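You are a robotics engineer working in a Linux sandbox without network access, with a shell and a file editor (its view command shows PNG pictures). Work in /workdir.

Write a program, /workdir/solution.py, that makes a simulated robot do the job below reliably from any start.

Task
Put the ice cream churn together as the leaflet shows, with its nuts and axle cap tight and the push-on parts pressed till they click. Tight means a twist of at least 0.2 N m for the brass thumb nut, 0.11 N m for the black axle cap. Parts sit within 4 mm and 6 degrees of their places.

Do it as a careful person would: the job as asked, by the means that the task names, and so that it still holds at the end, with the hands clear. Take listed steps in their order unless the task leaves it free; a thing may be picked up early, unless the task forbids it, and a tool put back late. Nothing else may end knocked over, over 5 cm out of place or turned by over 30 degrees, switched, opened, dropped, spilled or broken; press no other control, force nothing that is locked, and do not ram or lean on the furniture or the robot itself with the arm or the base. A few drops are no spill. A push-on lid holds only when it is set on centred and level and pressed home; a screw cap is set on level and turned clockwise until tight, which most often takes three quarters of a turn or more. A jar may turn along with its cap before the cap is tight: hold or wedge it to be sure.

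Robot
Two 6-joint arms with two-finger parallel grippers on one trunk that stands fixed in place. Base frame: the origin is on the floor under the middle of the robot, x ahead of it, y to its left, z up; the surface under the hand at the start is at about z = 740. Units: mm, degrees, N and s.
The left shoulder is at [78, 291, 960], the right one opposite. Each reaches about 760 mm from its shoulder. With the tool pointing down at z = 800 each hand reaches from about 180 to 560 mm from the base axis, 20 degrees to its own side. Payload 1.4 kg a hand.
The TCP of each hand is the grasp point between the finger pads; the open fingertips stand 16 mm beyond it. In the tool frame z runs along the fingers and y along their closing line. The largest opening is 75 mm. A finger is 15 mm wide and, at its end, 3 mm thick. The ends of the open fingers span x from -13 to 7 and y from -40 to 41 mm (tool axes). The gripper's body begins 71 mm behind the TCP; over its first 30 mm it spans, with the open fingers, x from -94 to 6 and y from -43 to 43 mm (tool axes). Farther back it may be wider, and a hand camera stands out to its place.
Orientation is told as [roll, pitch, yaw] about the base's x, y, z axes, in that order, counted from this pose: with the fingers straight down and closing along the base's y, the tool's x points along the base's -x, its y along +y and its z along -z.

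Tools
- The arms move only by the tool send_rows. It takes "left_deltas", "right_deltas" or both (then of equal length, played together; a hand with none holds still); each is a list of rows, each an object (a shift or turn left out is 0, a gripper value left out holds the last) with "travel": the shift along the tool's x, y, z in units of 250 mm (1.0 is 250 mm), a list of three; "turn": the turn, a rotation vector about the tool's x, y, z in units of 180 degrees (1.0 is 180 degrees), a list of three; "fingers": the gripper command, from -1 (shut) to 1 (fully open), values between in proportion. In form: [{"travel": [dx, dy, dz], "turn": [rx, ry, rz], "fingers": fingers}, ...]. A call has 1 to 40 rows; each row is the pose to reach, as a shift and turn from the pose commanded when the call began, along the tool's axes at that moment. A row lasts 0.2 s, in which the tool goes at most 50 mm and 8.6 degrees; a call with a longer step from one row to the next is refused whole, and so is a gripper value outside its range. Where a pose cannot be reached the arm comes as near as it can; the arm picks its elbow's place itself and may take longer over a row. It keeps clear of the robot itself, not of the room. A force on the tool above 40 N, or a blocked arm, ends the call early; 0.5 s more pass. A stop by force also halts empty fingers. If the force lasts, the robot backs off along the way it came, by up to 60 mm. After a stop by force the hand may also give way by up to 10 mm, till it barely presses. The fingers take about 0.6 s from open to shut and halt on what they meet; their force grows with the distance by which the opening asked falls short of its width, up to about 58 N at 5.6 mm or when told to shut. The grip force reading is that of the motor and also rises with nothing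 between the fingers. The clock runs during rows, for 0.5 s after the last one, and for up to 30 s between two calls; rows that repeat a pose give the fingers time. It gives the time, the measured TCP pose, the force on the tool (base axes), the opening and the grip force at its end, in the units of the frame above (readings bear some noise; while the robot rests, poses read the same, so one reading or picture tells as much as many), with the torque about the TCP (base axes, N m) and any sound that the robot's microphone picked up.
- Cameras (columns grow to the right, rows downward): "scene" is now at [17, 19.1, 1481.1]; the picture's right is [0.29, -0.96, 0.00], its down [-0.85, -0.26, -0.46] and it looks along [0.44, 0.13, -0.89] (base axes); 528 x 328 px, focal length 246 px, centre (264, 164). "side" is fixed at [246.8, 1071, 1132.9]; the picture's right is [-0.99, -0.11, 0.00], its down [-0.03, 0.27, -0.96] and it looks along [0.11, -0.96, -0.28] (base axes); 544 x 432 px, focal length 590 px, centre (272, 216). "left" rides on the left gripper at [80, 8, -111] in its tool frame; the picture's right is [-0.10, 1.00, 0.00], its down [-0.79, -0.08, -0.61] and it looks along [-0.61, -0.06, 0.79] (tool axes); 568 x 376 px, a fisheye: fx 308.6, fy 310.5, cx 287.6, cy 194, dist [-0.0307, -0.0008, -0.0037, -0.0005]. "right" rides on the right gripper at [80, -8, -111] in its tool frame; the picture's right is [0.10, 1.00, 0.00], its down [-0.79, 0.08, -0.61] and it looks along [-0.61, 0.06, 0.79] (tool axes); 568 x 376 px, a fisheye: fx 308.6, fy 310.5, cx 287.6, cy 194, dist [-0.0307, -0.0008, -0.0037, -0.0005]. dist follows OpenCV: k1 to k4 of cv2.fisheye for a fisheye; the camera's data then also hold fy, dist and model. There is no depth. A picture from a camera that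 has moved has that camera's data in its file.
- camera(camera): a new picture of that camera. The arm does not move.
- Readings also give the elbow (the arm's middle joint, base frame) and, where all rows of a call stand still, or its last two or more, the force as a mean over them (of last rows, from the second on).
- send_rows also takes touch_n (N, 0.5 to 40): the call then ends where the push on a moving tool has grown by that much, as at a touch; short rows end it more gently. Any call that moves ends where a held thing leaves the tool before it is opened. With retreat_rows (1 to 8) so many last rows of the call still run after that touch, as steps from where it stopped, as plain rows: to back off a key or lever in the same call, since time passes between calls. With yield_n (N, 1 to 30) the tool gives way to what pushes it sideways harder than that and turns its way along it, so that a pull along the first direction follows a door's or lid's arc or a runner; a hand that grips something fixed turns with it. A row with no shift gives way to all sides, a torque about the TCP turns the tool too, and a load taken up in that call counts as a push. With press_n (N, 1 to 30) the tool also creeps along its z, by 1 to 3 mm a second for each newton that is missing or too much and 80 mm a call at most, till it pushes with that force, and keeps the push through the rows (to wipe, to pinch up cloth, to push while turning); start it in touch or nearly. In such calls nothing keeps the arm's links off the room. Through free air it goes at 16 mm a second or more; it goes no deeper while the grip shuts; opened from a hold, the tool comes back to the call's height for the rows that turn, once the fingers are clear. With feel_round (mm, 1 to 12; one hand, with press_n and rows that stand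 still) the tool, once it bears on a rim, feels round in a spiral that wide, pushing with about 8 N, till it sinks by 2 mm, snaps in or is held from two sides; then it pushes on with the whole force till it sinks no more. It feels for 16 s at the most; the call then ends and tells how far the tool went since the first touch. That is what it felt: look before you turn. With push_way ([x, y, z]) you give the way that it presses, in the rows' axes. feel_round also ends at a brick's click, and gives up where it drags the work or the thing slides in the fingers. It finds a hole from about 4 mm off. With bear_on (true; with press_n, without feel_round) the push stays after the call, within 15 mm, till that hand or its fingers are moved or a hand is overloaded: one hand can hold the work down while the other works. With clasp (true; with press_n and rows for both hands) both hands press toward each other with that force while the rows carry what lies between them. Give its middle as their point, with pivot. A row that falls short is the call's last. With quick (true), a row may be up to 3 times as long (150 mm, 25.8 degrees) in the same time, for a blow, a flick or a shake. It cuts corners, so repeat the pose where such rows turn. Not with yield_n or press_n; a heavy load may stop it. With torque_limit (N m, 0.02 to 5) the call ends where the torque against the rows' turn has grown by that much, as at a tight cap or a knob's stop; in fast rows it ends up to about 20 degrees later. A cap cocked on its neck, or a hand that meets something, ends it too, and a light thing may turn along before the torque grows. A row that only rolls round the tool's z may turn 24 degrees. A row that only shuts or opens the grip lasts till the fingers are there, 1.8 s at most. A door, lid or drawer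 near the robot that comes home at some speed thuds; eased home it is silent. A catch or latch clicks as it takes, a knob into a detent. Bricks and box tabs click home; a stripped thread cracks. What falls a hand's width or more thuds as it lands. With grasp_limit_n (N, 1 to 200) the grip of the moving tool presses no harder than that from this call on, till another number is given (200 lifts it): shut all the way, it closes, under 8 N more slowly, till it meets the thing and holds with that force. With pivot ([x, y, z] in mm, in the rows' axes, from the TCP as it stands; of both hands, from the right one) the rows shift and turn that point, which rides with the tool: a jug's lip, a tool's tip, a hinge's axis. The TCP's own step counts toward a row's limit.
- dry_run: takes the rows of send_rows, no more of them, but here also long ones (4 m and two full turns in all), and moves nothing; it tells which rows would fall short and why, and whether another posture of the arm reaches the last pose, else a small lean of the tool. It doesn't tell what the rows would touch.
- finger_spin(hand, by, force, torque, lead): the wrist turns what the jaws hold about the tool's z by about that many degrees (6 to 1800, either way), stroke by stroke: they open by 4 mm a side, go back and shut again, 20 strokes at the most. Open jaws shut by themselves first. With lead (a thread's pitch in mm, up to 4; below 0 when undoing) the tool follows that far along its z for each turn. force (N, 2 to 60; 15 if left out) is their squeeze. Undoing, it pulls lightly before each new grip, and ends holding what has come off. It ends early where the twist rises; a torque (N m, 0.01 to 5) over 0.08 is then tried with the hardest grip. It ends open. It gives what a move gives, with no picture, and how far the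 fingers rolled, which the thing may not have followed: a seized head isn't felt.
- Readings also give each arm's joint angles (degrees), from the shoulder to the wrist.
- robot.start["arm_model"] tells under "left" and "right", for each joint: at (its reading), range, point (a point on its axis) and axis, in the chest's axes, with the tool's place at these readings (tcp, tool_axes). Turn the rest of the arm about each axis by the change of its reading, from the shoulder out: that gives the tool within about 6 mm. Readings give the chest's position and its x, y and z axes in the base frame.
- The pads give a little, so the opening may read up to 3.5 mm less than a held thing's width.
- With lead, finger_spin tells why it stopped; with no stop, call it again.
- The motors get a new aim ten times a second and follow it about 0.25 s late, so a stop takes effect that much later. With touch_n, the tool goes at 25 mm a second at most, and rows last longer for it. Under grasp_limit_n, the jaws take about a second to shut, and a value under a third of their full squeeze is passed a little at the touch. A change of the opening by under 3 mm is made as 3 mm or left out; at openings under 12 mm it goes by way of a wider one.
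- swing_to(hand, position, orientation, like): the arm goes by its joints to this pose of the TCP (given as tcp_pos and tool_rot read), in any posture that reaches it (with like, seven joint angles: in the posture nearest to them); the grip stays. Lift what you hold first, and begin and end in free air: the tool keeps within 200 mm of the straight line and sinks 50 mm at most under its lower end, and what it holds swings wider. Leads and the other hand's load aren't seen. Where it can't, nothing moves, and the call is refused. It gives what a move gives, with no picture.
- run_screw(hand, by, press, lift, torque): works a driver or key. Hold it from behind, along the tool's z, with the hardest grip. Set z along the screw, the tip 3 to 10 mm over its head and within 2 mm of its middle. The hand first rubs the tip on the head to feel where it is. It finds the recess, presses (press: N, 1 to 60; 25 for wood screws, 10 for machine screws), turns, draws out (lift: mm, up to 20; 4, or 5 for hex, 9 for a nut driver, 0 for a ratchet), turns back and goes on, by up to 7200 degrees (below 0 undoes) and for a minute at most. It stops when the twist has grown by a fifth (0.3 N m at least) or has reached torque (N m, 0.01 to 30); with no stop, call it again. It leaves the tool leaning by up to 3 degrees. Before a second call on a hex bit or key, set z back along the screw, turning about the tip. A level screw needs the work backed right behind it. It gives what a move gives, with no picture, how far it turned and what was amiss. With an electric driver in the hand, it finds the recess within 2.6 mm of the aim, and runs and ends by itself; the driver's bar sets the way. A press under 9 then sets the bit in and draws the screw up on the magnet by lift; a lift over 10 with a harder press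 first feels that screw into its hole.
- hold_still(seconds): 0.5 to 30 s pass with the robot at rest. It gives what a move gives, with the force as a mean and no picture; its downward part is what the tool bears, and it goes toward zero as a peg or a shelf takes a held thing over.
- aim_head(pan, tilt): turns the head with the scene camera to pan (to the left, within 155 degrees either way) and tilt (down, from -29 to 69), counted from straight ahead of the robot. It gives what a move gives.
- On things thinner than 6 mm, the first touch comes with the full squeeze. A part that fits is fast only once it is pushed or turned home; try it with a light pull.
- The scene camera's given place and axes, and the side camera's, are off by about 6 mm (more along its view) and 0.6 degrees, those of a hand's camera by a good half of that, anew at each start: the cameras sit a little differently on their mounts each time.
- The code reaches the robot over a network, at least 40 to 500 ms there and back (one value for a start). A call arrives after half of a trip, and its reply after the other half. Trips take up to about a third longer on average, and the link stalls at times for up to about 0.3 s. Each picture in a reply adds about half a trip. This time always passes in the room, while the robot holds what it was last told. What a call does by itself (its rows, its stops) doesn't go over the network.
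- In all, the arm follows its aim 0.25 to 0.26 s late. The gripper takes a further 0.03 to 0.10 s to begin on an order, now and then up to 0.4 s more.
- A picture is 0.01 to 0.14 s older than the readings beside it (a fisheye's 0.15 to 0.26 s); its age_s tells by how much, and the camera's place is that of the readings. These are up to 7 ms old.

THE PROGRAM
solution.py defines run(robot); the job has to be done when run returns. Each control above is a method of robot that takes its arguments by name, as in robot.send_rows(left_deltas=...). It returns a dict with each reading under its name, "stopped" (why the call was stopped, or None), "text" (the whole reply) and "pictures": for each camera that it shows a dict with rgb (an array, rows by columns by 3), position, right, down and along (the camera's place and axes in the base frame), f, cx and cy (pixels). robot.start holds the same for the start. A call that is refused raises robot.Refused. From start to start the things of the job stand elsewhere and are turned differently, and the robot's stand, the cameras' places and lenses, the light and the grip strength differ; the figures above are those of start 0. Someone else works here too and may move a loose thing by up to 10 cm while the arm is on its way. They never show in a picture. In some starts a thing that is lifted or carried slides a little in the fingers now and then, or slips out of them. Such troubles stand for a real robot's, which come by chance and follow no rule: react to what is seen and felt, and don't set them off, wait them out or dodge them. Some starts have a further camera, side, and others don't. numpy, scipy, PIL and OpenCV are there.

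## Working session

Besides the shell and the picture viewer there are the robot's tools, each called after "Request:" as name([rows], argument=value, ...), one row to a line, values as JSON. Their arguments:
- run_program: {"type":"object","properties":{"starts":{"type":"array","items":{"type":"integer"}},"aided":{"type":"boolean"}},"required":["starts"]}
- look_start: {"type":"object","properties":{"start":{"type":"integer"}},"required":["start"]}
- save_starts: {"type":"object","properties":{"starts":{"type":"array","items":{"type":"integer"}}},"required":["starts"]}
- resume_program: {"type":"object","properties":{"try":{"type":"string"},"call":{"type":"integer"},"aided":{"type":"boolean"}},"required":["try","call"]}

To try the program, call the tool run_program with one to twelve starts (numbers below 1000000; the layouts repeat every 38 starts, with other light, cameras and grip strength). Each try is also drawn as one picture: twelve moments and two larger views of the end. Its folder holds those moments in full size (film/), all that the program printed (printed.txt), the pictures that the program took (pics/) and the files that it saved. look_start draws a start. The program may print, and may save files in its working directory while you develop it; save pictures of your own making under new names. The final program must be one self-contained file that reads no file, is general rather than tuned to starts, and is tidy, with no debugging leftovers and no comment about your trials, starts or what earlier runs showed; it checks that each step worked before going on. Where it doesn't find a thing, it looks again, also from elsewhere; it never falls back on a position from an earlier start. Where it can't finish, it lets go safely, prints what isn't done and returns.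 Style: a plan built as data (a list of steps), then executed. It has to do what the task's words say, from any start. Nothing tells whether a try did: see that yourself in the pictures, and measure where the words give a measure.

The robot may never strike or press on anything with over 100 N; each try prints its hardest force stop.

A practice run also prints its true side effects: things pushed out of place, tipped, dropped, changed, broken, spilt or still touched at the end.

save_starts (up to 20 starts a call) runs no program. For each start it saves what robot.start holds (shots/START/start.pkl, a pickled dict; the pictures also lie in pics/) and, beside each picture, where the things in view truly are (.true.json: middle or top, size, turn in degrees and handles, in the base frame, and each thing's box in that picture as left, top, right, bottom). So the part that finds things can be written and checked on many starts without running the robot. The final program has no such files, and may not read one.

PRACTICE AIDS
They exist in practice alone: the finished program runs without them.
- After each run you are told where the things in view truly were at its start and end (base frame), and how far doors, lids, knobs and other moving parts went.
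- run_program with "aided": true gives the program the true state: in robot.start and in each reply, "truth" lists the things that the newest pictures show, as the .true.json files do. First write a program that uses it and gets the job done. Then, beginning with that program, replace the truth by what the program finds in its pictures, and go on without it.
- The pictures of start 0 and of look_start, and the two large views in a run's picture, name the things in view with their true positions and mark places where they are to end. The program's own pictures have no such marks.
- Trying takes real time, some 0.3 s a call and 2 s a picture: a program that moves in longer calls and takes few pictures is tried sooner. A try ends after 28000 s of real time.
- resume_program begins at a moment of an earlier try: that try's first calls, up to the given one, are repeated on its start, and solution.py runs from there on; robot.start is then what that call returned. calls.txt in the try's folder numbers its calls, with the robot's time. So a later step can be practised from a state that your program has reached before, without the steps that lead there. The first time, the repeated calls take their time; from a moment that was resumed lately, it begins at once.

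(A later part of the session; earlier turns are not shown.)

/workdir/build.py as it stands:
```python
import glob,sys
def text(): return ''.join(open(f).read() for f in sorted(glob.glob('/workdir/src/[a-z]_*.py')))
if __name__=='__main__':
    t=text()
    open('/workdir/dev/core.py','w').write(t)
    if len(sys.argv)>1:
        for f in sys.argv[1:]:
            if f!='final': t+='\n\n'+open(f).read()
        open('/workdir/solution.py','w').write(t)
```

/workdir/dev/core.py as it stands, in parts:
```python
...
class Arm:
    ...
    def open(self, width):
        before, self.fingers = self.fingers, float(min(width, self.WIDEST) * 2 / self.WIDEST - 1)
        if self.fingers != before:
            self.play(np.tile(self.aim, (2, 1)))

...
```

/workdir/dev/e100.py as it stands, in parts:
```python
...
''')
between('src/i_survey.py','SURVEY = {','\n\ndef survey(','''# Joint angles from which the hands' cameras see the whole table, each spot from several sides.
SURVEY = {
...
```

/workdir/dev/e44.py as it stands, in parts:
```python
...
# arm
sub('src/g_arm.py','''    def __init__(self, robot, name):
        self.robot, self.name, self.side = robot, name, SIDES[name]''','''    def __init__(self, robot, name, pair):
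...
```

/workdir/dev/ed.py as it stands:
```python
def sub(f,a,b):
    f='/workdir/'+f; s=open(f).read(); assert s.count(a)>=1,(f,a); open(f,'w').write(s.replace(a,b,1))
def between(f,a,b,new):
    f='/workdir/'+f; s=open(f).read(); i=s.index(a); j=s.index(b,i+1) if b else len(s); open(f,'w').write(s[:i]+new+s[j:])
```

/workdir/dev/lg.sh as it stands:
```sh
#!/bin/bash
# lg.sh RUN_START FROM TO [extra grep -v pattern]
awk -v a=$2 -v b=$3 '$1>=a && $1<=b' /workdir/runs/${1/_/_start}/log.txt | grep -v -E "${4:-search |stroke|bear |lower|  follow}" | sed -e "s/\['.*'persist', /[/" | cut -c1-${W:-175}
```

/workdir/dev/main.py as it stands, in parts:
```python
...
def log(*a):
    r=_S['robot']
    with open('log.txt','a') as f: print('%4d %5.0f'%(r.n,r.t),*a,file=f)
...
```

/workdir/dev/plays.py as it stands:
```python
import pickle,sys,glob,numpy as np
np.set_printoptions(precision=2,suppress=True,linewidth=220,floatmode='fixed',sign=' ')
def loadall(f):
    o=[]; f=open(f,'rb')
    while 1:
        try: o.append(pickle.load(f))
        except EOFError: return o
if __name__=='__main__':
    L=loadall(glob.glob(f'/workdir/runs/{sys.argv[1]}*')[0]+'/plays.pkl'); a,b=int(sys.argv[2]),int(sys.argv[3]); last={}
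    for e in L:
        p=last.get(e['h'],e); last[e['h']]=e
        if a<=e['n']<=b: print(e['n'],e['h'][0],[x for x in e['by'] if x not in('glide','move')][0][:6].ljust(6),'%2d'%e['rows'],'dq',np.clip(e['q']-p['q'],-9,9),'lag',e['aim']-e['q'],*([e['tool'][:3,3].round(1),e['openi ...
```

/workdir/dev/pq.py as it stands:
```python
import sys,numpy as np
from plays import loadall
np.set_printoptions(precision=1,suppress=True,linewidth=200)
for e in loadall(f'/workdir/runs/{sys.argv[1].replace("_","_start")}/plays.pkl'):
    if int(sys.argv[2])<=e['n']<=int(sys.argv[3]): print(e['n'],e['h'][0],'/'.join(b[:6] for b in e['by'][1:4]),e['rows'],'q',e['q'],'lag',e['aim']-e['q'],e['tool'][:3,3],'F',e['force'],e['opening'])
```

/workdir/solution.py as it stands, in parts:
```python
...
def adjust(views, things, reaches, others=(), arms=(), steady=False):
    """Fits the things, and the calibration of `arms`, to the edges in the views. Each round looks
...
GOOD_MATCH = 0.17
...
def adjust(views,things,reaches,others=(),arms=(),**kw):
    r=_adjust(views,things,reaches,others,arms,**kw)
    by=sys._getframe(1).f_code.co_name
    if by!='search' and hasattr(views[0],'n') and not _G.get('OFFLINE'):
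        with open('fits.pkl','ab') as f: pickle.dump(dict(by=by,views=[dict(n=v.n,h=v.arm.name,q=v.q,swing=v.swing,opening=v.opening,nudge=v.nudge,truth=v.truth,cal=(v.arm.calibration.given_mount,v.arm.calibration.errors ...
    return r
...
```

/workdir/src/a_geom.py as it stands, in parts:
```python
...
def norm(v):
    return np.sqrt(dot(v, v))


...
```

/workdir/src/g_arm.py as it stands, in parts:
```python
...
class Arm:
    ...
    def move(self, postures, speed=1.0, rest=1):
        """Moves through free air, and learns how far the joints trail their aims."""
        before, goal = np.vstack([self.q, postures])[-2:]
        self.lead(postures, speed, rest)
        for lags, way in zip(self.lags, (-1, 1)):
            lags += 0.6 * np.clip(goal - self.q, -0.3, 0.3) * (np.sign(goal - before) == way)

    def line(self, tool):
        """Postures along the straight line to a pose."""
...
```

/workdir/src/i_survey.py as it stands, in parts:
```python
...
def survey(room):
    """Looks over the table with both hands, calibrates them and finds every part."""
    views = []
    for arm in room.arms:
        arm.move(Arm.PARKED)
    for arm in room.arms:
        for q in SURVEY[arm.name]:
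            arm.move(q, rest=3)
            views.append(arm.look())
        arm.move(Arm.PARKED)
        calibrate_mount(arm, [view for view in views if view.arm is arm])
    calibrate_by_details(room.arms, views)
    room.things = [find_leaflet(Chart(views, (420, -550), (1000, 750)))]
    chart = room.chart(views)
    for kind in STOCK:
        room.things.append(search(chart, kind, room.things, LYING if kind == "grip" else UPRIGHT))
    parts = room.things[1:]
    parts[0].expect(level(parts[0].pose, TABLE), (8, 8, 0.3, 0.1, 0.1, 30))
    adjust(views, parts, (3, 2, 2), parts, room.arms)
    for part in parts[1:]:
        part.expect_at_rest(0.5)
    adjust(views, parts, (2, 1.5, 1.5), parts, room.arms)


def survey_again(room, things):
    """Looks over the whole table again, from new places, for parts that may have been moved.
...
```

```bash
cd /workdir && grep -n "!!" runs/037_start82/log.txt | cut -c1-250; n=$(grep "!!" runs/037_start82/log.txt | head -1 | awk '{print $1}'); W=220 dev/lg.sh 037_82 $((n-25)) $((n+45)); cd dev; python3 pq.py 037_82 $((n-10)) $((n+3)) | cut -c1-200
```

```text
37:  75   155 !! trouble the left arm was stopped: stopped in row 21 (left hand): the force on the tool passed its limit at 40 N (the readings are from after the stop); the commanded pose is now the measured one ['carry_out', 'draw_near', 'drag', 'le
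  57    90    leaflet (698.5 72.5 875.0 y2 t0.0 m0.00) 
  57    90    pail (396.6 110.7 814.5 y30 t0.1 m0.55) T(397 111 815 y31 t0)
  57    90    bridge (221.1 483.9 772.2 y-81 t13.4 m0.66) T(220 482 774 y-80 t13)
  57    90    large gear (306.8 -182.2 762.0 y28 t0.4 m0.39) T(309 -181 762 y-86 t0)
  57    90    crank (395.2 -156.7 760.1 y170 t0.5 m0.57) T(397 -156 760 y-99 t0)
  57    90    nut (446.2 -341.4 755.7 y2 t0.1 m0.59) T(448 -339 755 y156 t0)
  57    90    nut (208.1 -264.1 756.5 y15 t2.2 m0.63) T(211 -263 755 y-141 t0)
  57    90    small gear (240.3 -320.8 753.2 y6 t0.1 m0.39) T(243 -319 753 y-86 t0)
  57    90    grip (537.6 -100.0 750.7 y18 t87.3 m0.54) T(538 -99 751 y22 t89)
  57    90    lid (369.7 409.3 758.9 y2 t0.3 m0.69) T(369 408 759 y-95 t0)
  57    90    can (488.6 473.8 798.3 y-4 t1.2 m0.57) T(487 473 799 y98 t1)
  57    90    dasher (467.6 353.6 817.2 y8 t0.2 m0.53) T(467 353 817 y8 t0)
  57    90    cap (395.3 -305.3 755.8 y4 t2.7 m0.64) T(398 -303 756 y-86 t0)
  57    90    cover (316.2 -281.1 757.0 y-86 t1.1 m0.52) T(319 -280 757 y-86 t0)
  57    90    cal [-0.1 -1.1  1.7  0.  -0.8  0.7 -0.7  0.4 -0.1 -1.5 -3.4  3.7  0.4  0.2 -0.2  0.1  0.1 -0.1]
  57    90    cal [-3.  -0.1  3.6 -0.2 -0.7 -0.2 -0.1  0.   0.3  2.9 -0.1 -0.6  0.5  0.1 -0.3  0.2 -0.2 -0. ]
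  57    90 == 0 can cpu 27
  57    90  drag to [336.64  30.51 740.1 ] 30.0
  64   130  churn 0.56 pail (396.9 111.2 814.6 y30 t0.2 m0.55) T(397 111 815 y31 t0)
  72   148  hold pail (396.9 111.2 814.6 y30 t0.2 m0.53) T(398 109 815 y28 t0) lock 0.53 off [-0.3  -1.14 -1.55] 7.1
  73   153       said ['stops so far: 1, the hardest at 40 N', 'stopped in row 21 (left hand): the force on the tool passed its limit at 40 N (the readings are from after the stop); the commanded pose is now the measured
  74   154       said ['stops so far: 1, the hardest at 40 N']
  75   155       said ['stops so far: 1, the hardest at 40 N']
  75   155 !! trouble the left arm was stopped: stopped in row 21 (left hand): the force on the tool passed its limit at 40 N (the readings are from after the stop); the commanded pose is now the measured one ['carry_out
  75   155  recover
  75   155  release None
  76   156       said ['stops so far: 1, the hardest at 40 N']
  77   158       said ['stops so far: 1, the hardest at 40 N']
  78   160       said ['stops so far: 1, the hardest at 40 N']
  79   161       said ['stops so far: 1, the hardest at 40 N']
  80   163       said ['stops so far: 1, the hardest at 40 N']
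  82   166       said ['stops so far: 1, the hardest at 40 N']
  84   169       said ['stops so far: 1, the hardest at 40 N']
  86   175       said ['stops so far: 1, the hardest at 40 N']
  88   180       said ['stops so far: 1, the hardest at 40 N']
  90   182       said ['stops so far: 1, the hardest at 40 N']
  91   182  churn 0.53 pail (357.1 75.8 814.9 y34 t0.1 m0.54) T(358 75 815 y35 t0)
  91   182 == 0 can cpu 30
  91   182  plan left cost 1.9 hold (0, 40.5, 91) tilt 10 direct
  92   186       said ['stops so far: 1, the hardest at 40 N']
  94   190       said ['stops so far: 1, the hardest at 40 N']
  96   193       said ['stops so far: 1, the hardest at 40 N']
  97   193  inspect can (487.9 473.1 799.3 y-4 t1.2 m0.59) T(487 473 799 y98 t1)
  97   193  plan left cost 1.9 hold (0, 40.5, 91) tilt 10 direct
  98   195       said ['stops so far: 1, the hardest at 40 N']
  99   196       said ['stops so far: 1, the hardest at 40 N']
 101   199       said ['stops so far: 1, the hardest at 40 N']
 102   201       said ['stops so far: 1, the hardest at 40 N']
 103   204       said ['stops so far: 1, the hardest at 40 N']
 104   206       said ['stops so far: 1, the hardest at 40 N']
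 105   208       said ['stops so far: 1, the hardest at 40 N']
 105   208  hold can (487.9 473.3 799.2 y-4 t1.3 m0.59) T(488 475 800 y104 t3) lock 0.54 off [ 0.43 -1.43 -1.2 ] 3.8
 107   210       said ['stops so far: 1, the hardest at 40 N']
 107   210  picked [-1.5  0.5 -1.5  0.5  2.6 -2.6] far 0.0 m 0.57
 107   210 == fit can cpu 31
 108   216       said ['stops so far: 1, the hardest at 40 N']
 109   218       said ['stops so far: 1, the hardest at 40 N']
 110   218  approach can (352.7 77.5 907.6 y-71 t1.4 m0.54) T(353 77 907 y35 t2) drift [-0.5  0.4 -0.1 -0.1 -0.1 -0. ] q [33. 21. 85. 65. 95. -0.]
 111   221       said ['stops so far: 1, the hardest at 40 N']
 112   223       said ['stops so far: 1, the hardest at 40 N']
 113   226       said ['stops so far: 1, the hardest at 40 N']
 114   227       said ['stops so far: 1, the hardest at 40 N']
 115   230       said ['stops so far: 1, the hardest at 40 N']
 116   232       said ['stops so far: 1, the hardest at 40 N']
 117   235       said ['stops so far: 1, the hardest at 40 N']
 118   237       said ['stops so far: 1, the hardest at 40 N']
 119   239       said ['stops so far: 1, the hardest at 40 N']
 120   242       said ['stops so far: 1, the hardest at 40 N']
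65 l take_h/g/drag 2 q [ 29.0  23.8  82.9  71.8  95.1  47.5] lag [ 0.2  0.3 -0.2 -0.0  0.3  0.2] [ 359.3  111.2  946.3] F [-3.1, 2.5, -1.3] 25.3
66 l lead/move/go 21 q [ 38.2  16.0 109.9  55.9  93.0 -85.7] lag [ 0.1 -0.7  0.4 -0.1 -0.5 -0.6] [ 333.2  148.6  878.9] F [2.1, -1.1, 0.2] 25.3
68 l lead/slide/take_h 6 q [ 38.2  18.9 113.5  49.4  92.6 -86.1] lag [ 0.2  0.6  0.6 -0.6 -0.2 -0.2] [ 332.6  148.3  847.8] F [-0.1, 0.6, 1.4] 25.3
69 l lead/move/settle 11 q [ 38.1  19.0 113.4  49.3  92.7 -86.2] lag [ 0.0 -0.9 -0.1 -0.2  0.4  0.0] [ 333.9  148.4  847.6] F [0.7, 0.7, -0.7] 25.3
70 l lead/move/settle 7 q [ 38.1  18.5 113.8  49.1  92.5 -86.2] lag [-0.1 -0.5  0.4 -0.2 -0.4 -0.1] [ 333.3  148.2  849.1] F [0.7, -1.5, -0.3] 25.3
71 l lead/move/settle 6 q [ 38.1  19.0 113.7  48.9  92.6 -85.9] lag [-0.0  0.5 -0.2 -0.1 -0.1  0.2] [ 333.6  148.5  846.5] F [-1.1, 1.9, -0.3] 25.3
72 l take_h/g/drag 6 q [ 37.9  19.0 113.7  48.4  92.8 -85.2] lag [ 0.2  0.5 -0.2  0.3 -0.3 -0.6] [ 334.6  147.8  846.6] F [-1.9, 1.4, -1.0] 7.1
75 l lead/drag/draw_n 21 q [ 53.3  21.3 108.8  54.3  99.6 -63.0] lag [ 0.1  0.0  0.0  0.2 -0.3 -0.1] [ 285.2   99.6  859.6] F [1.6, -0.5, -0.2] 12.7
76 l relax/releas/g 2 q [ 53.1  21.3 108.7  54.3 100.1 -62.3] lag [ 0.1 -0.1 -0.0  0.2 -0.5 -0.8] [ 286.1   99.1  860.2] F [-0.4, 0.5, 3.5] 6.9
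77 l releas/g/free_h 2 q [ 53.2  21.3 108.7  54.2 100.0 -62.8] lag [ 0.0 -0.0 -0.1  0.3 -0.4 -0.3] [ 285.9   98.4  860.1] F [-0.7, 2.1, -0.1] 18.8
78 l lead/rise/releas 8 q [ 53.0  17.5 101.8  64.9 100.2 -62.9] lag [-0.2 -0.7 -0.7  0.4  0.2 -0.4] [ 286.8   99.0  909.7] F [0.6, 0.2, -1.3] 18.8
```

```bash
cd /workdir && sed -n '72,76p' runs/037_start82/calls.txt | cut -c1-400; cd dev; cat > t61.py <<'EOF'
import glob,numpy as np
from plays import loadall
np.set_printoptions(precision=1,suppress=True,linewidth=200)
for f in sorted(glob.glob('/workdir/runs/03[78]_*/plays.pkl')):
    E=[e for e in loadall(f) if 'drag' in e['by'][:3] and 'take_hold' not in e['by'] and 'release' not in e['by']]
    if E: print(f.split('/')[3][4:],' | '.join('%s z%.0f o%.0f'%(np.round(e['force']).astype(int),e['tool'][2,3],e['opening']) for e in E))
EOF
python3 t61.py | cut -c1-260
```

```text
72 148.1 s send_rows
73 153.4 s send_rows
74 154.3 s swing_to
75 155.2 s swing_to
76 156.2 s send_rows
start63 [ 4  1  0] z850 o9 | [ 6  2  0] z850 o9 | [ 6  3  1] z851 o9 | [ 4  4  1] z851 o9 | [ 4  5  0] z851 o9
start64 [ 3  5 -1] z849 o8 | [ 4  4  0] z850 o9 | [ 5  5  0] z850 o9 | [ 5  4 -1] z851 o9
start70 [ 6  0 -2] z851 o8 | [ 6  1  0] z851 o8 | [ 6  2  0] z851 o8 | [ 6  0  0] z850 o8 | [ 5  2  1] z851 o8
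start71 [ 6  1 -2] z851 o8 | [ 6  1 -2] z851 o8 | [ 4  2 -1] z851 o8 | [ 5  2 -1] z852 o8 | [ 6  4  1] z852 o8
start73 [ 6  0 -2] z851 o6 | [ 6  0 -1] z851 o6 | [ 5  0 -1] z851 o6 | [ 5  2 -3] z852 o6 | [ 5  2 -2] z851 o6
start81 [ 2  6  1] z853 o9 | [ 2  6  1] z852 o9 | [ 2  8  2] z852 o9 | [ 4  7  5] z852 o9 | [ 4  6  4] z852 o9
start82 [ 2  0  0] z860 o13
start84 [ 7  0  0] z858 o7 | [ 7  2  0] z859 o7 | [ 7  3  0] z859 o7 | [ 7  2  3] z860 o7 | [ 8  2  4] z859 o7 | [ 2  9  2] z858 o8 | [  3  10   4] z858 o8 | [ 4  9  6] z858 o9 | [  4  11  10] z858 o9 | [  2   8  15] z863 o9
start85 [ 6  0 -2] z848 o8 | [ 5  2 -1] z849 o8 | [ 7  2 -2] z850 o8 | [ 5  3 -1] z850 o8
start88 [ 7  0  0] z850 o6 | [ 4  3 -1] z849 o6 | [ 7  1 -1] z850 o6 | [ 6  3 -3] z850 o6 | [ 6  3 -2] z851 o6
start100 [ 6  0 -1] z848 o9 | [ 7  0 -1] z849 o9 | [ 6  2 -2] z849 o9 | [ 6  2 -3] z849 o9
start104 [ 4  4 -3] z849 o8 | [ 4  5 -2] z849 o8 | [ 3  5 -2] z850 o8 | [ 2  6 -1] z851 o8
start112 [ 7 -1  0] z848 o9 | [ 7 -1  1] z848 o9 | [ 6  0  0] z848 o9
start113 [ 1  7  1] z849 o6 | [ 3  8  1] z849 o6 | [ 4  6  2] z850 o6 | [ 4  5  2] z850 o6 | [ 7  4  4] z850 o6
start116 [ 7  0  0] z848 o6 | [ 6  2  2] z848 o6 | [ 5  1  0] z848 o6 | [ 5  2  0] z848 o6
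start117 [ 6  0  0] z850 o6 | [ 7  1 -1] z851 o6 | [ 5  3 -1] z852 o6 | [ 6  3 -1] z854 o6 | [ 6  4  0] z854 o6
start118 [ 0  7 -1] z850 o6 | [ 3  5  1] z851 o6 | [ 2  6  1] z851 o6 | [ 2  8  1] z851 o6 | [ 6  4  2] z851 o6
start76 [ 3  5 -2] z850 o6 | [ 2  5 -3] z850 o6 | [ 3  4  0] z850 o6
start77 [ 2  7  1] z854 o8 | [ 4  8  1] z854 o9 | [ 4  9  3] z854 o9 | [ 5  8  5] z853 o9 | [ 5  9  8] z854 o9
start90 [-1  8 -1] z853 o8 | [  0  10   1] z853 o8 | [ 2  9  2] z853 o8 | [ 2  9  6] z854 o8 | [  0  10   6] z853 o8
start91 [ 6  1  0] z855 o6 | [ 7  1  0] z854 o6 | [ 7  2 -1] z854 o6 | [ 7  1  0] z854 o6 | [ 8  2  0] z854 o6
start95 [ 7  0  2] z853 o8 | [ 7  2 -1] z851 o8 | [ 6  2 -1] z851 o8 | [ 6  4  1] z851 o8 | [ 6  3  2] z851 o8
```

```bash
cd /workdir && cat > dev/t62.py <<'EOF'
import glob,re,collections,numpy as np
M=collections.defaultdict(list)
for f in sorted(glob.glob('/workdir/runs/03[4-8]_*/log.txt')):
    for l in open(f):
        if '== 0 can' in l: break
        m=re.match(r'\s*\d+\s+\d+\s+([a-z ]+) \(([-\d.]+) ([-\d.]+) ([-\d.]+) y\S+ t\S+ m([\d.]+)\) T\((-?\d+) (-?\d+) (-?\d+)',l)
        if m: M[m[1]].append((float(m[5]),round(np.linalg.norm([float(m[i])-float(m[i+4]) for i in (2,3,4)])),f.split('/')[3]))
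for k,v in M.items():
    print(k,len(v),'low',[x[:2] for x in sorted(v)[:4]],'far',[x for x in v if x[1]>8])
EOF
python3 dev/t62.py
```

```text
pail 60 low [(0.45, 2), (0.45, 2), (0.5, 1), (0.5, 1)] far []
bridge 60 low [(0.43, 1), (0.43, 2), (0.48, 1), (0.48, 2)] far []
large gear 60 low [(0.26, 3), (0.31, 1), (0.32, 1), (0.32, 2)] far []
crank 60 low [(0.48, 1), (0.49, 2), (0.5, 0), (0.5, 1)] far []
nut 120 low [(0.38, 3), (0.4, 3), (0.4, 4), (0.43, 8)] far [(0.58, 10, '037_start67')]
small gear 60 low [(0.31, 2), (0.33, 1), (0.33, 2), (0.33, 2)] far []
grip 60 low [(0.39, 2), (0.42, 2), (0.43, 2), (0.44, 2)] far [(0.65, 12, '034_start22'), (0.67, 12, '035_start22'), (0.64, 12, '036_start22'), (0.66, 12, '037_start84')]
lid 60 low [(0.49, 1), (0.49, 4), (0.49, 4), (0.5, 2)] far []
can 60 low [(0.34, 2), (0.35, 3), (0.37, 2), (0.39, 2)] far []
dasher 60 low [(0.32, 2), (0.38, 1), (0.38, 1), (0.39, 1)] far []
cap 60 low [(0.56, 2), (0.56, 2), (0.58, 3), (0.58, 3)] far []
cover 60 low [(0.37, 1), (0.37, 2), (0.39, 1), (0.39, 1)] far []
```

```bash
cd /workdir/dev && cat > e101.py <<'EOF'
from ed import *
sub('src/i_survey.py','''    adjust(views, parts, (2, 1.5, 1.5), parts, room.arms)
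''','''    adjust(views, parts, (2, 1.5, 1.5), parts, room.arms)
    if doubtful := [part for part in parts if part.match < GOOD_MATCH]:
        survey_again(room, doubtful)
''')
sub('src/g_arm.py','''            lags += 0.6 * np.clip(goal - self.q, -0.3, 0.3) * (np.sign(goal - before) == way)
''','''            lags += 0.6 * np.clip(goal - self.q, -0.3, 0.3) * (np.sign(goal - before) == way)
            np.clip(lags, way * self.FRICTION - 0.7, way * self.FRICTION + 0.7, out=lags)
''')
EOF
python3 e101.py && cd .. && python3 build.py final && python3 -c "
import solution; print(len(solution.PLAN))" && wc solution.py && grep -n "open(\|print(\|pickle\|truth" solution.py; rm -rf __pycache__
```

```text
12
  2233  13168 105296 solution.py
1194:    def open(self, width):
1704:    arm.open(Arm.WIDEST)
1735:    arm.open(grasp.hold.width + grasp.hold.slack + 16)
1817:    arm.open(arm.opening + 12)
2090:        arm.open(self.hold.width + 14)
2101:            arm.open(self.hold.width + 14)
2215:            print(f"{step.part}: {trouble}")
2227:        print("The churn is put together.")
2229:        print(f"Stopped: {trouble}. Not done: {', '.join(step.part for step in left)}.")
```

Request:
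run_program(starts=[200,201,202,203,204,205,206,207,208,209,210,211], aided=false)

```text
start 200: the program ran to its end; ended at 2088 s after 1106 calls; force stops 0; side effects: none; picture: runs/039_start200/film.png
truly, at the start (base frame, mm): wooden churn pail middle [484.0, 45.0, 815.0], turned -40.0 degrees; cream can middle [485.0, 445.0, 798.0], turned -90.0 degrees; white dasher middle [583.0, 443.0, 809.0], turned 92.0 degrees; can lid middle [329.0, 394.0, 759.0], turned 31.0 degrees; green gear bridge middle [264.0, 72.0, 765.0], turned 123.0 degrees; large yellow gear middle [386.0, -132.0, 762.0], turned 9.0 degrees; brass thumb nut middle [250.0, -94.0, 750.0], turned 99.0 degrees; brass thumb nut middle [295.0, -220.0, 755.0], turned -90.0 degrees; small orange gear middle [282.0, -318.0, 753.0], turned 19.0 degrees; clear gear cover middle [373.0, -256.0, 757.0], turned -90.0 degrees; green crank middle [450.0, -178.0, 760.0], turned 0.0 degrees; black axle cap middle [449.0, -262.0, 756.0], turned -45.0 degrees; red crank grip middle [584.0, -176.0, 752.0], turned -89.0 degrees; blue gear board middle [395.0, -225.0, 745.0], turned -90.0 degrees; grey can board middle [395.0, 385.0, 747.0], turned -90.0 degrees
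truly, at the end (base frame, mm): wooden churn pail middle [457.0, 33.0, 815.0], turned 21.0 degrees; cream can middle [456.0, 34.0, 800.0], turned -123.0 degrees; white dasher middle [456.0, 32.0, 823.0], turned 36.0 degrees; can lid middle [455.0, 33.0, 855.0], turned 6.0 degrees; green gear bridge middle [455.0, 34.0, 895.0], turned -159.0 degrees; large yellow gear middle [422.0, 21.0, 896.0], turned -140.0 degrees; brass thumb nut middle [541.0, 65.0, 885.0], turned -119.0 degrees; brass thumb nut middle [372.0, 1.0, 885.0], turned 18.0 degrees; small orange gear middle [456.0, 32.0, 887.0], turned -32.0 degrees; clear gear cover middle [435.0, 26.0, 888.0], turned -159.0 degrees; green crank middle [409.0, 47.0, 910.0], turned -154.0 degrees; black axle cap middle [422.0, 21.0, 919.0], turned 21.0 degrees; red crank grip middle [395.0, 76.0, 927.0], turned 74.0 degrees; grey can board middle [395.0, 385.0, 747.0], turned -90.0 degrees; blue gear board middle [395.0, -225.0, 745.0], turned -90.0 degrees
lid: the left arm was stopped: stopped in row 8 (left hand): the held thing left the tool; the commanded pose is now the measured one
The churn is put together.

start 201: the program ran to its end; ended at 460 s after 237 calls; force stops 0; side effects: churn bridge is still touched; picture: runs/039_start201/film.png
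truly, at the start (base frame, mm): wooden churn pail middle [409.0, 38.0, 815.0], turned 31.0 degrees; cream can middle [545.0, 472.0, 798.0], turned -80.0 degrees; white dasher middle [530.0, 227.0, 809.0], turned -87.0 degrees; can lid middle [459.0, 396.0, 759.0], turned -80.0 degrees; green gear bridge middle [346.0, 366.0, 780.0], turned 100.0 degrees; large yellow gear middle [398.0, -158.0, 762.0], turned -89.0 degrees; brass thumb nut middle [471.0, -329.0, 755.0], turned -20.0 degrees; brass thumb nut middle [291.0, -213.0, 755.0], turned 90.0 degrees; small orange gear middle [344.0, -322.0, 753.0], turned -111.0 degrees; clear gear cover middle [402.0, -257.0, 757.0], turned -89.0 degrees; green crank middle [478.0, -179.0, 760.0], turned 1.0 degrees; black axle cap middle [332.0, -265.0, 756.0], turned -163.0 degrees; red crank grip middle [613.0, -56.0, 751.0], turned 12.0 degrees; blue gear board middle [424.0, -226.0, 745.0], turned -89.0 degrees; grey can board middle [467.0, 398.0, 747.0], turned -80.0 degrees
truly, at the end (base frame, mm): wooden churn pail middle [409.0, 38.0, 815.0], turned 31.0 degrees; cream can middle [410.0, 37.0, 800.0], turned -86.0 degrees; white dasher middle [410.0, 36.0, 823.0], turned -118.0 degrees; can lid middle [409.0, 36.0, 855.0], turned -152.0 degrees; green gear bridge middle [183.0, 414.0, 993.0], turned 44.0 degrees; large yellow gear middle [398.0, -158.0, 762.0], turned -89.0 degrees; brass thumb nut middle [471.0, -329.0, 755.0], turned -20.0 degrees; brass thumb nut middle [291.0, -213.0, 755.0], turned 90.0 degrees; small orange gear middle [344.0, -322.0, 753.0], turned -111.0 degrees; clear gear cover middle [402.0, -257.0, 757.0], turned -89.0 degrees; green crank middle [478.0, -179.0, 760.0], turned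 1.0 degrees; black axle cap middle [332.0, -265.0, 756.0], turned -163.0 degrees; red crank grip middle [613.0, -56.0, 751.0], turned 12.0 degrees; grey can board middle [467.0, 398.0, 747.0], turned -80.0 degrees; blue gear board middle [424.0, -226.0, 745.0], turned -89.0 degrees
bridge: the left arm was stopped: stopped in row 5 (left hand): the held thing left the tool; the commanded pose is now the measured one
bridge: there is no place for the bridge
bridge: there is no place for the bridge
bridge: there is no place for the bridge
bridge: there is no place for the bridge
bridge: there is no place for the bridge
Stopped: the bridge could not be fitted. Not done: bridge, nut, nut, small gear, large gear, cover, crank, cap, grip.

start 202: the program ran to its end; ended at 1832 s after 993 calls; force stops 0; side effects: none; picture: runs/039_start202/film.png
truly, at the start (base frame, mm): wooden churn pail middle [526.0, 42.0, 815.0], turned -49.0 degrees; cream can middle [515.0, 391.0, 798.0], turned -88.0 degrees; white dasher middle [656.0, 286.0, 809.0], turned -105.0 degrees; can lid middle [419.0, 328.0, 759.0], turned -88.0 degrees; green gear bridge middle [327.0, 325.0, 780.0], turned -88.0 degrees; large yellow gear middle [366.0, -202.0, 762.0], turned 169.0 degrees; brass thumb nut middle [285.0, -254.0, 750.0], turned 159.0 degrees; brass thumb nut middle [401.0, -350.0, 755.0], turned -138.0 degrees; small orange gear middle [358.0, -299.0, 753.0], turned 165.0 degrees; clear gear cover middle [498.0, -360.0, 757.0], turned -179.0 degrees; green crank middle [500.0, -228.0, 760.0], turned 0.0 degrees; black axle cap middle [573.0, -372.0, 756.0], turned -13.0 degrees; red crank grip middle [648.0, -167.0, 751.0], turned 103.0 degrees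; grey can board middle [427.0, 328.0, 747.0], turned -88.0 degrees; blue gear board middle [445.0, -275.0, 745.0], turned -90.0 degrees
truly, at the end (base frame, mm): wooden churn pail middle [375.0, 4.0, 815.0], turned -51.0 degrees; cream can middle [375.0, 4.0, 800.0], turned -154.0 degrees; white dasher middle [375.0, 4.0, 823.0], turned -111.0 degrees; can lid middle [374.0, 5.0, 855.0], turned -136.0 degrees; green gear bridge middle [375.0, 3.0, 895.0], turned -51.0 degrees; large yellow gear middle [397.0, -24.0, 896.0], turned 93.0 degrees; brass thumb nut middle [432.0, -66.0, 885.0], turned 67.0 degrees; brass thumb nut middle [319.0, 73.0, 885.0], turned -48.0 degrees; small orange gear middle [375.0, 4.0, 887.0], turned -49.0 degrees; clear gear cover middle [389.0, -14.0, 888.0], turned -51.0 degrees; green crank middle [375.0, -43.0, 910.0], turned -50.0 degrees; black axle cap middle [397.0, -25.0, 919.0], turned 45.0 degrees; red crank grip middle [351.0, -64.0, 927.0], turned -41.0 degrees; grey can board middle [427.0, 328.0, 747.0], turned -88.0 degrees; blue gear board middle [445.0, -275.0, 745.0], turned -90.0 degrees
The churn is put together.

start 203: the program ran to its end; ended at 1922 s after 976 calls; force stops 0; side effects: none; picture: runs/039_start203/film.png
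truly, at the start (base frame, mm): wooden churn pail middle [498.0, 196.0, 815.0], turned 142.0 degrees; cream can middle [551.0, 578.0, 798.0], turned -84.0 degrees; white dasher middle [565.0, 458.0, 817.0], turned -84.0 degrees; can lid middle [461.0, 507.0, 759.0], turned -84.0 degrees; green gear bridge middle [317.0, 535.0, 776.0], turned 70.0 degrees; large yellow gear middle [424.0, -49.0, 762.0], turned -93.0 degrees; brass thumb nut middle [285.0, -101.0, 750.0], turned -45.0 degrees; brass thumb nut middle [346.0, -108.0, 755.0], turned -93.0 degrees; small orange gear middle [342.0, -31.0, 753.0], turned -48.0 degrees; clear gear cover middle [422.0, -148.0, 757.0], turned -93.0 degrees; green crank middle [503.0, -52.0, 760.0], turned 30.0 degrees; black axle cap middle [494.0, -193.0, 756.0], turned 50.0 degrees; red crank grip middle [543.0, -217.0, 760.0], turned 105.0 degrees; grey can board middle [469.0, 508.0, 747.0], turned -84.0 degrees; blue gear board middle [446.0, -119.0, 745.0], turned -93.0 degrees
truly, at the end (base frame, mm): wooden churn pail middle [332.0, 97.0, 815.0], turned 78.0 degrees; cream can middle [331.0, 97.0, 800.0], turned -90.0 degrees; white dasher middle [331.0, 98.0, 823.0], turned -147.0 degrees; can lid middle [331.0, 98.0, 855.0], turned -142.0 degrees; green gear bridge middle [331.0, 96.0, 895.0], turned -102.0 degrees; large yellow gear middle [324.0, 61.0, 896.0], turned 121.0 degrees; brass thumb nut middle [313.0, 9.0, 885.0], turned 112.0 degrees; brass thumb nut middle [351.0, 185.0, 885.0], turned -74.0 degrees; small orange gear middle [331.0, 98.0, 887.0], turned 147.0 degrees; clear gear cover middle [327.0, 75.0, 888.0], turned -103.0 degrees; green crank middle [295.0, 67.0, 910.0], turned -101.0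 degrees; black axle cap middle [323.0, 61.0, 919.0], turned 116.0 degrees; red crank grip middle [264.0, 73.0, 927.0], turned -36.0 degrees; grey can board middle [469.0, 508.0, 747.0], turned -84.0 degrees
The churn is put together.

start 204: the program ran to its end; ended at 1782 s after 996 calls; force stops 0; side effects: none; picture: runs/039_start204/film.png
truly, at the start (base frame, mm): wooden churn pail middle [411.0, 243.0, 815.0], turned 21.0 degrees; cream can middle [568.0, 558.0, 798.0], turned -111.0 degrees; white dasher middle [533.0, 428.0, 817.0], turned 110.0 degrees; can lid middle [455.0, 537.0, 759.0], turned -111.0 degrees; green gear bridge middle [369.0, 570.0, 780.0], turned -111.0 degrees; large yellow gear middle [415.0, -37.0, 762.0], turned -77.0 degrees; brass thumb nut middle [341.0, -4.0, 755.0], turned 29.0 degrees; brass thumb nut middle [327.0, -130.0, 755.0], turned -116.0 degrees; small orange gear middle [483.0, -192.0, 753.0], turned -145.0 degrees; clear gear cover middle [408.0, -131.0, 757.0], turned -83.0 degrees; green crank middle [475.0, -45.0, 760.0], turned 7.0 degrees; black axle cap middle [473.0, -117.0, 756.0], turned -92.0 degrees; red crank grip middle [628.0, -4.0, 752.0], turned 23.0 degrees; grey can board middle [462.0, 535.0, 747.0], turned -111.0 degrees; blue gear board middle [426.0, -98.0, 745.0], turned -83.0 degrees
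truly, at the end (base frame, mm): wooden churn pail middle [323.0, 193.0, 815.0], turned 61.0 degrees; cream can middle [322.0, 194.0, 800.0], turned 128.0 degrees; white dasher middle [322.0, 194.0, 823.0], turned -60.0 degrees; can lid middle [322.0, 194.0, 855.0], turned 82.0 degrees; green gear bridge middle [322.0, 195.0, 895.0], turned -119.0 degrees; large yellow gear middle [305.0, 163.0, 896.0], turned 31.0 degrees; brass thumb nut middle [280.0, 114.0, 885.0], turned -13.0 degrees; brass thumb nut middle [366.0, 273.0, 885.0], turned -102.0 degrees; small orange gear middle [322.0, 194.0, 887.0], turned -168.0 degrees; clear gear cover middle [312.0, 175.0, 888.0], turned -118.0 degrees; green crank middle [280.0, 178.0, 910.0], turned -121.0 degrees; black axle cap middle [305.0, 163.0, 919.0], turned 162.0 degrees; red crank grip middle [253.0, 194.0, 927.0], turned -109.0 degrees; grey can board middle [462.0, 535.0, 747.0], turned -111.0 degrees
The churn is put together.

start 205: the program ran to its end; ended at 2488 s after 1169 calls; force stops 0; side effects: none; picture: runs/039_start205/film.png
truly, at the start (base frame, mm): wooden churn pail middle [568.0, 203.0, 815.0], turned 123.0 degrees; cream can middle [726.0, 524.0, 795.0], turned 120.0 degrees; white dasher middle [606.0, 414.0, 817.0], turned -97.0 degrees; can lid middle [487.0, 410.0, 759.0], turned -178.0 degrees; green gear bridge middle [379.0, 374.0, 775.0], turned 82.0 degrees; large yellow gear middle [471.0, -69.0, 762.0], turned -98.0 degrees; brass thumb nut middle [361.0, -134.0, 755.0], turned 155.0 degrees; brass thumb nut middle [367.0, -185.0, 755.0], turned 74.0 degrees; small orange gear middle [545.0, -188.0, 753.0], turned 130.0 degrees; clear gear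 cover middle [461.0, -168.0, 757.0], turned -98.0 degrees; green crank middle [547.0, -102.0, 760.0], turned -8.0 degrees; black axle cap middle [574.0, -249.0, 756.0], turned 56.0 degrees; red crank grip middle [702.0, -130.0, 751.0], turned -28.0 degrees; blue gear board middle [487.0, -140.0, 745.0], turned -98.0 degrees
truly, at the end (base frame, mm): wooden churn pail middle [404.0, 89.0, 815.0], turned 62.0 degrees; cream can middle [404.0, 89.0, 800.0], turned 130.0 degrees; white dasher middle [404.0, 88.0, 823.0], turned -129.0 degrees; can lid middle [403.0, 89.0, 855.0], turned 117.0 degrees; green gear bridge middle [403.0, 91.0, 895.0], turned 62.0 degrees; large yellow gear middle [421.0, 122.0, 896.0], turned 143.0 degrees; brass thumb nut middle [447.0, 168.0, 885.0], turned -7.0 degrees; brass thumb nut middle [361.0, 10.0, 885.0], turned -63.0 degrees; small orange gear middle [404.0, 88.0, 887.0], turned 159.0 degrees; clear gear cover middle [414.0, 110.0, 888.0], turned 62.0 degrees; green crank middle [446.0, 109.0, 910.0], turned 62.0 degrees; black axle cap middle [421.0, 122.0, 919.0], turned 150.0 degrees; red crank grip middle [474.0, 94.0, 927.0], turned -94.0 degrees; grey can board middle [524.0, 484.0, 747.0], turned -97.0 degrees
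The churn is put together.

start 206: the program ran to its end; ended at 2210 s after 1004 calls; force stops 0; side effects: none; picture: runs/039_start206/film.png
truly, at the start (base frame, mm): wooden churn pail middle [515.0, 54.0, 815.0], turned 175.0 degrees; cream can middle [607.0, 399.0, 798.0], turned -100.0 degrees; white dasher middle [587.0, 281.0, 817.0], turned -100.0 degrees; can lid middle [500.0, 357.0, 759.0], turned -100.0 degrees; green gear bridge middle [410.0, 372.0, 780.0], turned -100.0 degrees; large yellow gear middle [462.0, -216.0, 762.0], turned -84.0 degrees; brass thumb nut middle [379.0, -256.0, 755.0], turned 150.0 degrees; brass thumb nut middle [514.0, -387.0, 755.0], turned -167.0 degrees; small orange gear middle [401.0, -356.0, 753.0], turned -84.0 degrees; clear gear cover middle [475.0, -315.0, 757.0], turned -84.0 degrees; green crank middle [540.0, -207.0, 760.0], turned 147.0 degrees; black axle cap middle [543.0, -280.0, 756.0], turned -142.0 degrees; red crank grip middle [592.0, -337.0, 760.0], turned 28.0 degrees; grey can board middle [508.0, 355.0, 747.0], turned -100.0 degrees; blue gear board middle [494.0, -281.0, 745.0], turned -84.0 degrees
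truly, at the end (base frame, mm): wooden churn pail middle [408.0, 22.0, 815.0], turned -174.0 degrees; cream can middle [407.0, 22.0, 800.0], turned -119.0 degrees; white dasher middle [408.0, 23.0, 823.0], turned -143.0 degrees; can lid middle [407.0, 23.0, 855.0], turned -162.0 degrees; green gear bridge middle [407.0, 22.0, 895.0], turned -174.0 degrees; large yellow gear middle [371.0, 18.0, 896.0], turned -25.0 degrees; brass thumb nut middle [319.0, 12.0, 885.0], turned 9.0 degrees; brass thumb nut middle [498.0, 32.0, 885.0], turned -68.0 degrees; small orange gear middle [408.0, 23.0, 887.0], turned -63.0 degrees; clear gear cover middle [385.0, 20.0, 888.0], turned -174.0 degrees; green crank middle [369.0, 47.0, 910.0], turned -175.0 degrees; black axle cap middle [371.0, 19.0, 919.0], turned -56.0 degrees; red crank grip middle [366.0, 79.0, 927.0], turned 152.0 degrees; grey can board middle [508.0, 355.0, 747.0], turned -100.0 degrees; blue gear board middle [494.0, -281.0, 745.0], turned -84.0 degrees
grip: the fingers did not get to the grip
The churn is put together.

start 207: the program ran to its end; ended at 2547 s after 1308 calls; force stops 0; side effects: none; picture: runs/039_start207/film.png
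truly, at the start (base frame, mm): wooden churn pail middle [500.0, 61.0, 815.0], turned -142.0 degrees; cream can middle [619.0, 439.0, 798.0], turned -91.0 degrees; white dasher middle [618.0, 319.0, 817.0], turned -91.0 degrees; can lid middle [520.0, 381.0, 759.0], turned -91.0 degrees; green gear bridge middle [394.0, 455.0, 778.0], turned -111.0 degrees; large yellow gear middle [452.0, -150.0, 762.0], turned -91.0 degrees; brass thumb nut middle [385.0, -154.0, 755.0], turned 180.0 degrees; brass thumb nut middle [368.0, -254.0, 755.0], turned 154.0 degrees; small orange gear middle [378.0, -300.0, 753.0], turned -150.0 degrees; clear gear cover middle [454.0, -249.0, 757.0], turned -91.0 degrees; green crank middle [532.0, -173.0, 760.0], turned -1.0 degrees; black axle cap middle [510.0, -302.0, 756.0], turned 92.0 degrees; red crank grip middle [594.0, -301.0, 760.0], turned -36.0 degrees; blue gear board middle [476.0, -218.0, 745.0], turned -91.0 degrees; grey can board middle [528.0, 380.0, 747.0], turned -91.0 degrees
truly, at the end (base frame, mm): wooden churn pail middle [395.0, 28.0, 815.0], turned -143.0 degrees; cream can middle [393.0, 28.0, 800.0], turned -125.0 degrees; white dasher middle [392.0, 29.0, 823.0], turned -128.0 degrees; can lid middle [392.0, 28.0, 855.0], turned -138.0 degrees; green gear bridge middle [393.0, 28.0, 895.0], turned 37.0 degrees; large yellow gear middle [422.0, 49.0, 897.0], turned -124.0 degrees; brass thumb nut middle [322.0, -26.0, 885.0], turned 162.0 degrees; brass thumb nut middle [467.0, 82.0, 885.0], turned -118.0 degrees; small orange gear middle [392.0, 29.0, 887.0], turned -121.0 degrees; clear gear cover middle [411.0, 41.0, 888.0], turned 37.0 degrees; green crank middle [440.0, 26.0, 910.0], turned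 37.0 degrees; black axle cap middle [437.0, -5.0, 770.0], turned 25.0 degrees; red crank grip middle [596.0, -298.0, 760.0], turned 47.0 degrees; grey can board middle [528.0, 380.0, 747.0], turned -91.0 degrees; blue gear board middle [476.0, -218.0, 745.0], turned -91.0 degrees
cap: the fingers missed the cap
cap: the cap is nowhere to be seen
cap: the cap is nowhere to be seen
cap: the cap is nowhere to be seen
cap: the cap is nowhere to be seen
cap: the cap is nowhere to be seen
Stopped: the cap could not be fitted. Not done: cap, grip.

start 208: the program ran to its end; ended at 2016 s after 1037 calls; force stops 0; side effects: none; picture: runs/039_start208/film.png
truly, at the start (base frame, mm): wooden churn pail middle [583.0, 34.0, 815.0], turned 173.0 degrees; cream can middle [598.0, 409.0, 798.0], turned -106.0 degrees; white dasher middle [673.0, 251.0, 809.0], turned 171.0 degrees; can lid middle [531.0, 292.0, 759.0], turned 138.0 degrees; green gear bridge middle [437.0, 414.0, 778.0], turned -104.0 degrees; large yellow gear middle [529.0, -234.0, 762.0], turned -89.0 degrees; brass thumb nut middle [337.0, -236.0, 755.0], turned -97.0 degrees; brass thumb nut middle [424.0, -163.0, 755.0], turned -27.0 degrees; small orange gear middle [356.0, -154.0, 753.0], turned 117.0 degrees; clear gear cover middle [447.0, -259.0, 757.0], turned -96.0 degrees; green crank middle [538.0, -166.0, 760.0], turned -106.0 degrees; black axle cap middle [363.0, -306.0, 756.0], turned 46.0 degrees; red crank grip middle [602.0, -274.0, 761.0], turned -152.0 degrees; grey can board middle [495.0, 376.0, 747.0], turned -106.0 degrees; blue gear board middle [473.0, -230.0, 745.0], turned -96.0 degrees
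truly, at the end (base frame, mm): wooden churn pail middle [390.0, 5.0, 815.0], turned 171.0 degrees; cream can middle [389.0, 6.0, 800.0], turned -134.0 degrees; white dasher middle [390.0, 5.0, 823.0], turned 171.0 degrees; can lid middle [390.0, 4.0, 855.0], turned 93.0 degrees; green gear bridge middle [391.0, 6.0, 895.0], turned 171.0 degrees; large yellow gear middle [356.0, 12.0, 896.0], turned -29.0 degrees; brass thumb nut middle [301.0, 20.0, 885.0], turned 53.0 degrees; brass thumb nut middle [479.0, -10.0, 885.0], turned -76.0 degrees; small orange gear middle [390.0, 5.0, 887.0], turned 79.0 degrees; clear gear cover middle [370.0, 10.0, 888.0], turned 171.0 degrees; green crank middle [361.0, 40.0, 910.0], turned 170.0 degrees; black axle cap middle [356.0, 12.0, 919.0], turned -154.0 degrees; red crank grip middle [366.0, 72.0, 927.0], turned -173.0 degrees; grey can board middle [495.0, 376.0, 747.0], turned -106.0 degrees; blue gear board middle [473.0, -230.0, 745.0], turned -96.0 degrees
The churn is put together.

start 209: the program ran to its end; ended at 1966 s after 994 calls; force stops 0; side effects: none; picture: runs/039_start209/film.png
truly, at the start (base frame, mm): wooden churn pail middle [460.0, 51.0, 815.0], turned 53.0 degrees; cream can middle [595.0, 397.0, 798.0], turned -87.0 degrees; white dasher middle [601.0, 258.0, 817.0], turned -87.0 degrees; can lid middle [471.0, 353.0, 759.0], turned 1.0 degrees; green gear bridge middle [343.0, 345.0, 772.0], turned -92.0 degrees; large yellow gear middle [377.0, -229.0, 762.0], turned -81.0 degrees; brass thumb nut middle [304.0, -235.0, 755.0], turned 133.0 degrees; brass thumb nut middle [315.0, -313.0, 755.0], turned 180.0 degrees; small orange gear middle [307.0, -383.0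, 753.0], turned -33.0 degrees; clear gear cover middle [402.0, -328.0, 757.0], turned -94.0 degrees; green crank middle [484.0, -255.0, 760.0], turned -4.0 degrees; black axle cap middle [470.0, -336.0, 756.0], turned 92.0 degrees; red crank grip middle [551.0, -122.0, 751.0], turned -43.0 degrees; blue gear board middle [426.0, -298.0, 745.0], turned -94.0 degrees; grey can board middle [508.0, 332.0, 747.0], turned -87.0 degrees
truly, at the end (base frame, mm): wooden churn pail middle [379.0, 20.0, 815.0], turned 52.0 degrees; cream can middle [378.0, 20.0, 800.0], turned -132.0 degrees; white dasher middle [377.0, 20.0, 823.0], turned -98.0 degrees; can lid middle [377.0, 20.0, 855.0], turned -34.0 degrees; green gear bridge middle [378.0, 21.0, 895.0], turned 52.0 degrees; large yellow gear middle [401.0, 50.0, 896.0], turned -99.0 degrees; brass thumb nut middle [434.0, 91.0, 885.0], turned -143.0 degrees; brass thumb nut middle [323.0, -51.0, 885.0], turned 114.0 degrees; small orange gear middle [377.0, 20.0, 887.0], turned -24.0 degrees; clear gear cover middle [392.0, 38.0, 888.0], turned 52.0 degrees; green crank middle [423.0, 31.0, 910.0], turned 51.0 degrees; black axle cap middle [401.0, 49.0, 919.0], turned 97.0 degrees; red crank grip middle [448.0, 11.0, 927.0], turned -110.0 degrees; blue gear board middle [426.0, -298.0, 745.0], turned -94.0 degrees; grey can board middle [508.0, 332.0, 747.0], turned -87.0 degrees
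The churn is put together.

start 210: the program ran to its end; ended at 2042 s after 1060 calls; force stops 0; side effects: none; picture: runs/039_start210/film.png
truly, at the start (base frame, mm): wooden churn pail middle [452.0, 120.0, 815.0], turned -134.0 degrees; cream can middle [581.0, 516.0, 798.0], turned -87.0 degrees; white dasher middle [588.0, 396.0, 817.0], turned -87.0 degrees; can lid middle [486.0, 450.0, 759.0], turned -87.0 degrees; green gear bridge middle [356.0, 375.0, 776.0], turned -73.0 degrees; large yellow gear middle [386.0, -163.0, 762.0], turned -65.0 degrees; brass thumb nut middle [332.0, -179.0, 755.0], turned -76.0 degrees; brass thumb nut middle [314.0, -242.0, 755.0], turned -1.0 degrees; small orange gear middle [372.0, -263.0, 753.0], turned -75.0 degrees; clear gear cover middle [432.0, -259.0, 757.0], turned -76.0 degrees; green crank middle [488.0, -165.0, 760.0], turned 14.0 degrees; black axle cap middle [498.0, -267.0, 756.0], turned 173.0 degrees; red crank grip middle [545.0, -122.0, 760.0], turned 59.0 degrees; grey can board middle [494.0, 451.0, 747.0], turned -87.0 degrees; blue gear board middle [446.0, -223.0, 745.0], turned -76.0 degrees
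truly, at the end (base frame, mm): wooden churn pail middle [381.0, 38.0, 815.0], turned -140.0 degrees; cream can middle [381.0, 38.0, 800.0], turned -180.0 degrees; white dasher middle [380.0, 38.0, 823.0], turned -125.0 degrees; can lid middle [380.0, 38.0, 855.0], turned -139.0 degrees; green gear bridge middle [380.0, 38.0, 895.0], turned -140.0 degrees; large yellow gear middle [353.0, 14.0, 896.0], turned -66.0 degrees; brass thumb nut middle [312.0, -20.0, 885.0], turned 39.0 degrees; brass thumb nut middle [450.0, 96.0, 885.0], turned 89.0 degrees; small orange gear middle [380.0, 38.0, 887.0], turned -152.0 degrees; clear gear cover middle [363.0, 23.0, 888.0], turned -140.0 degrees; green crank middle [335.0, 37.0, 910.0], turned -142.0 degrees; black axle cap middle [353.0, 14.0, 919.0], turned 55.0 degrees; red crank grip middle [315.0, 63.0, 927.0], turned -144.0 degrees; grey can board middle [494.0, 451.0, 747.0], turned -87.0 degrees; blue gear board middle [446.0, -223.0, 745.0], turned -76.0 degrees
grip: the right arm was stopped: out of reach
The churn is put together.

start 211: the program ran to its end; ended at 1855 s after 992 calls; force stops 0; side effects: none; picture: runs/039_start211/film.png
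truly, at the start (base frame, mm): wooden churn pail middle [496.0, 134.0, 815.0], turned -137.0 degrees; cream can middle [657.0, 380.0, 790.0], turned 19.0 degrees; white dasher middle [518.0, 390.0, 817.0], turned -84.0 degrees; can lid middle [414.0, 439.0, 759.0], turned -84.0 degrees; green gear bridge middle [355.0, 323.0, 776.0], turned 172.0 degrees; large yellow gear middle [406.0, -89.0, 762.0], turned -89.0 degrees; brass thumb nut middle [305.0, -106.0, 755.0], turned -110.0 degrees; brass thumb nut middle [444.0, -263.0, 755.0], turned 145.0 degrees; small orange gear middle [335.0, -224.0, 753.0], turned -89.0 degrees; clear gear cover middle [412.0, -188.0, 757.0], turned -89.0 degrees; green crank middle [487.0, -108.0, 760.0], turned 1.0 degrees; black axle cap middle [489.0, -215.0, 756.0], turned -89.0 degrees; red crank grip middle [652.0, -103.0, 751.0], turned -80.0 degrees; grey can board middle [422.0, 440.0, 747.0], turned -84.0 degrees; blue gear board middle [433.0, -156.0, 745.0], turned -89.0 degrees
truly, at the end (base frame, mm): wooden churn pail middle [342.0, 72.0, 815.0], turned -138.0 degrees; cream can middle [341.0, 72.0, 800.0], turned -78.0 degrees; white dasher middle [340.0, 72.0, 823.0], turned -154.0 degrees; can lid middle [341.0, 71.0, 855.0], turned -147.0 degrees; green gear bridge middle [341.0, 72.0, 895.0], turned 42.0 degrees; large yellow gear middle [367.0, 96.0, 896.0], turned 132.0 degrees; brass thumb nut middle [275.0, 12.0, 885.0], turned -106.0 degrees; brass thumb nut middle [408.0, 132.0, 885.0], turned -92.0 degrees; small orange gear middle [340.0, 72.0, 887.0], turned 115.0 degrees; clear gear cover middle [357.0, 87.0, 888.0], turned 43.0 degrees; green crank middle [388.0, 76.0, 910.0], turned 44.0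 degrees; black axle cap middle [367.0, 96.0, 919.0], turned -61.0 degrees; red crank grip middle [410.0, 53.0, 927.0], turned -92.0 degrees; grey can board middle [422.0, 440.0, 747.0], turned -84.0 degrees
The churn is put together.
```

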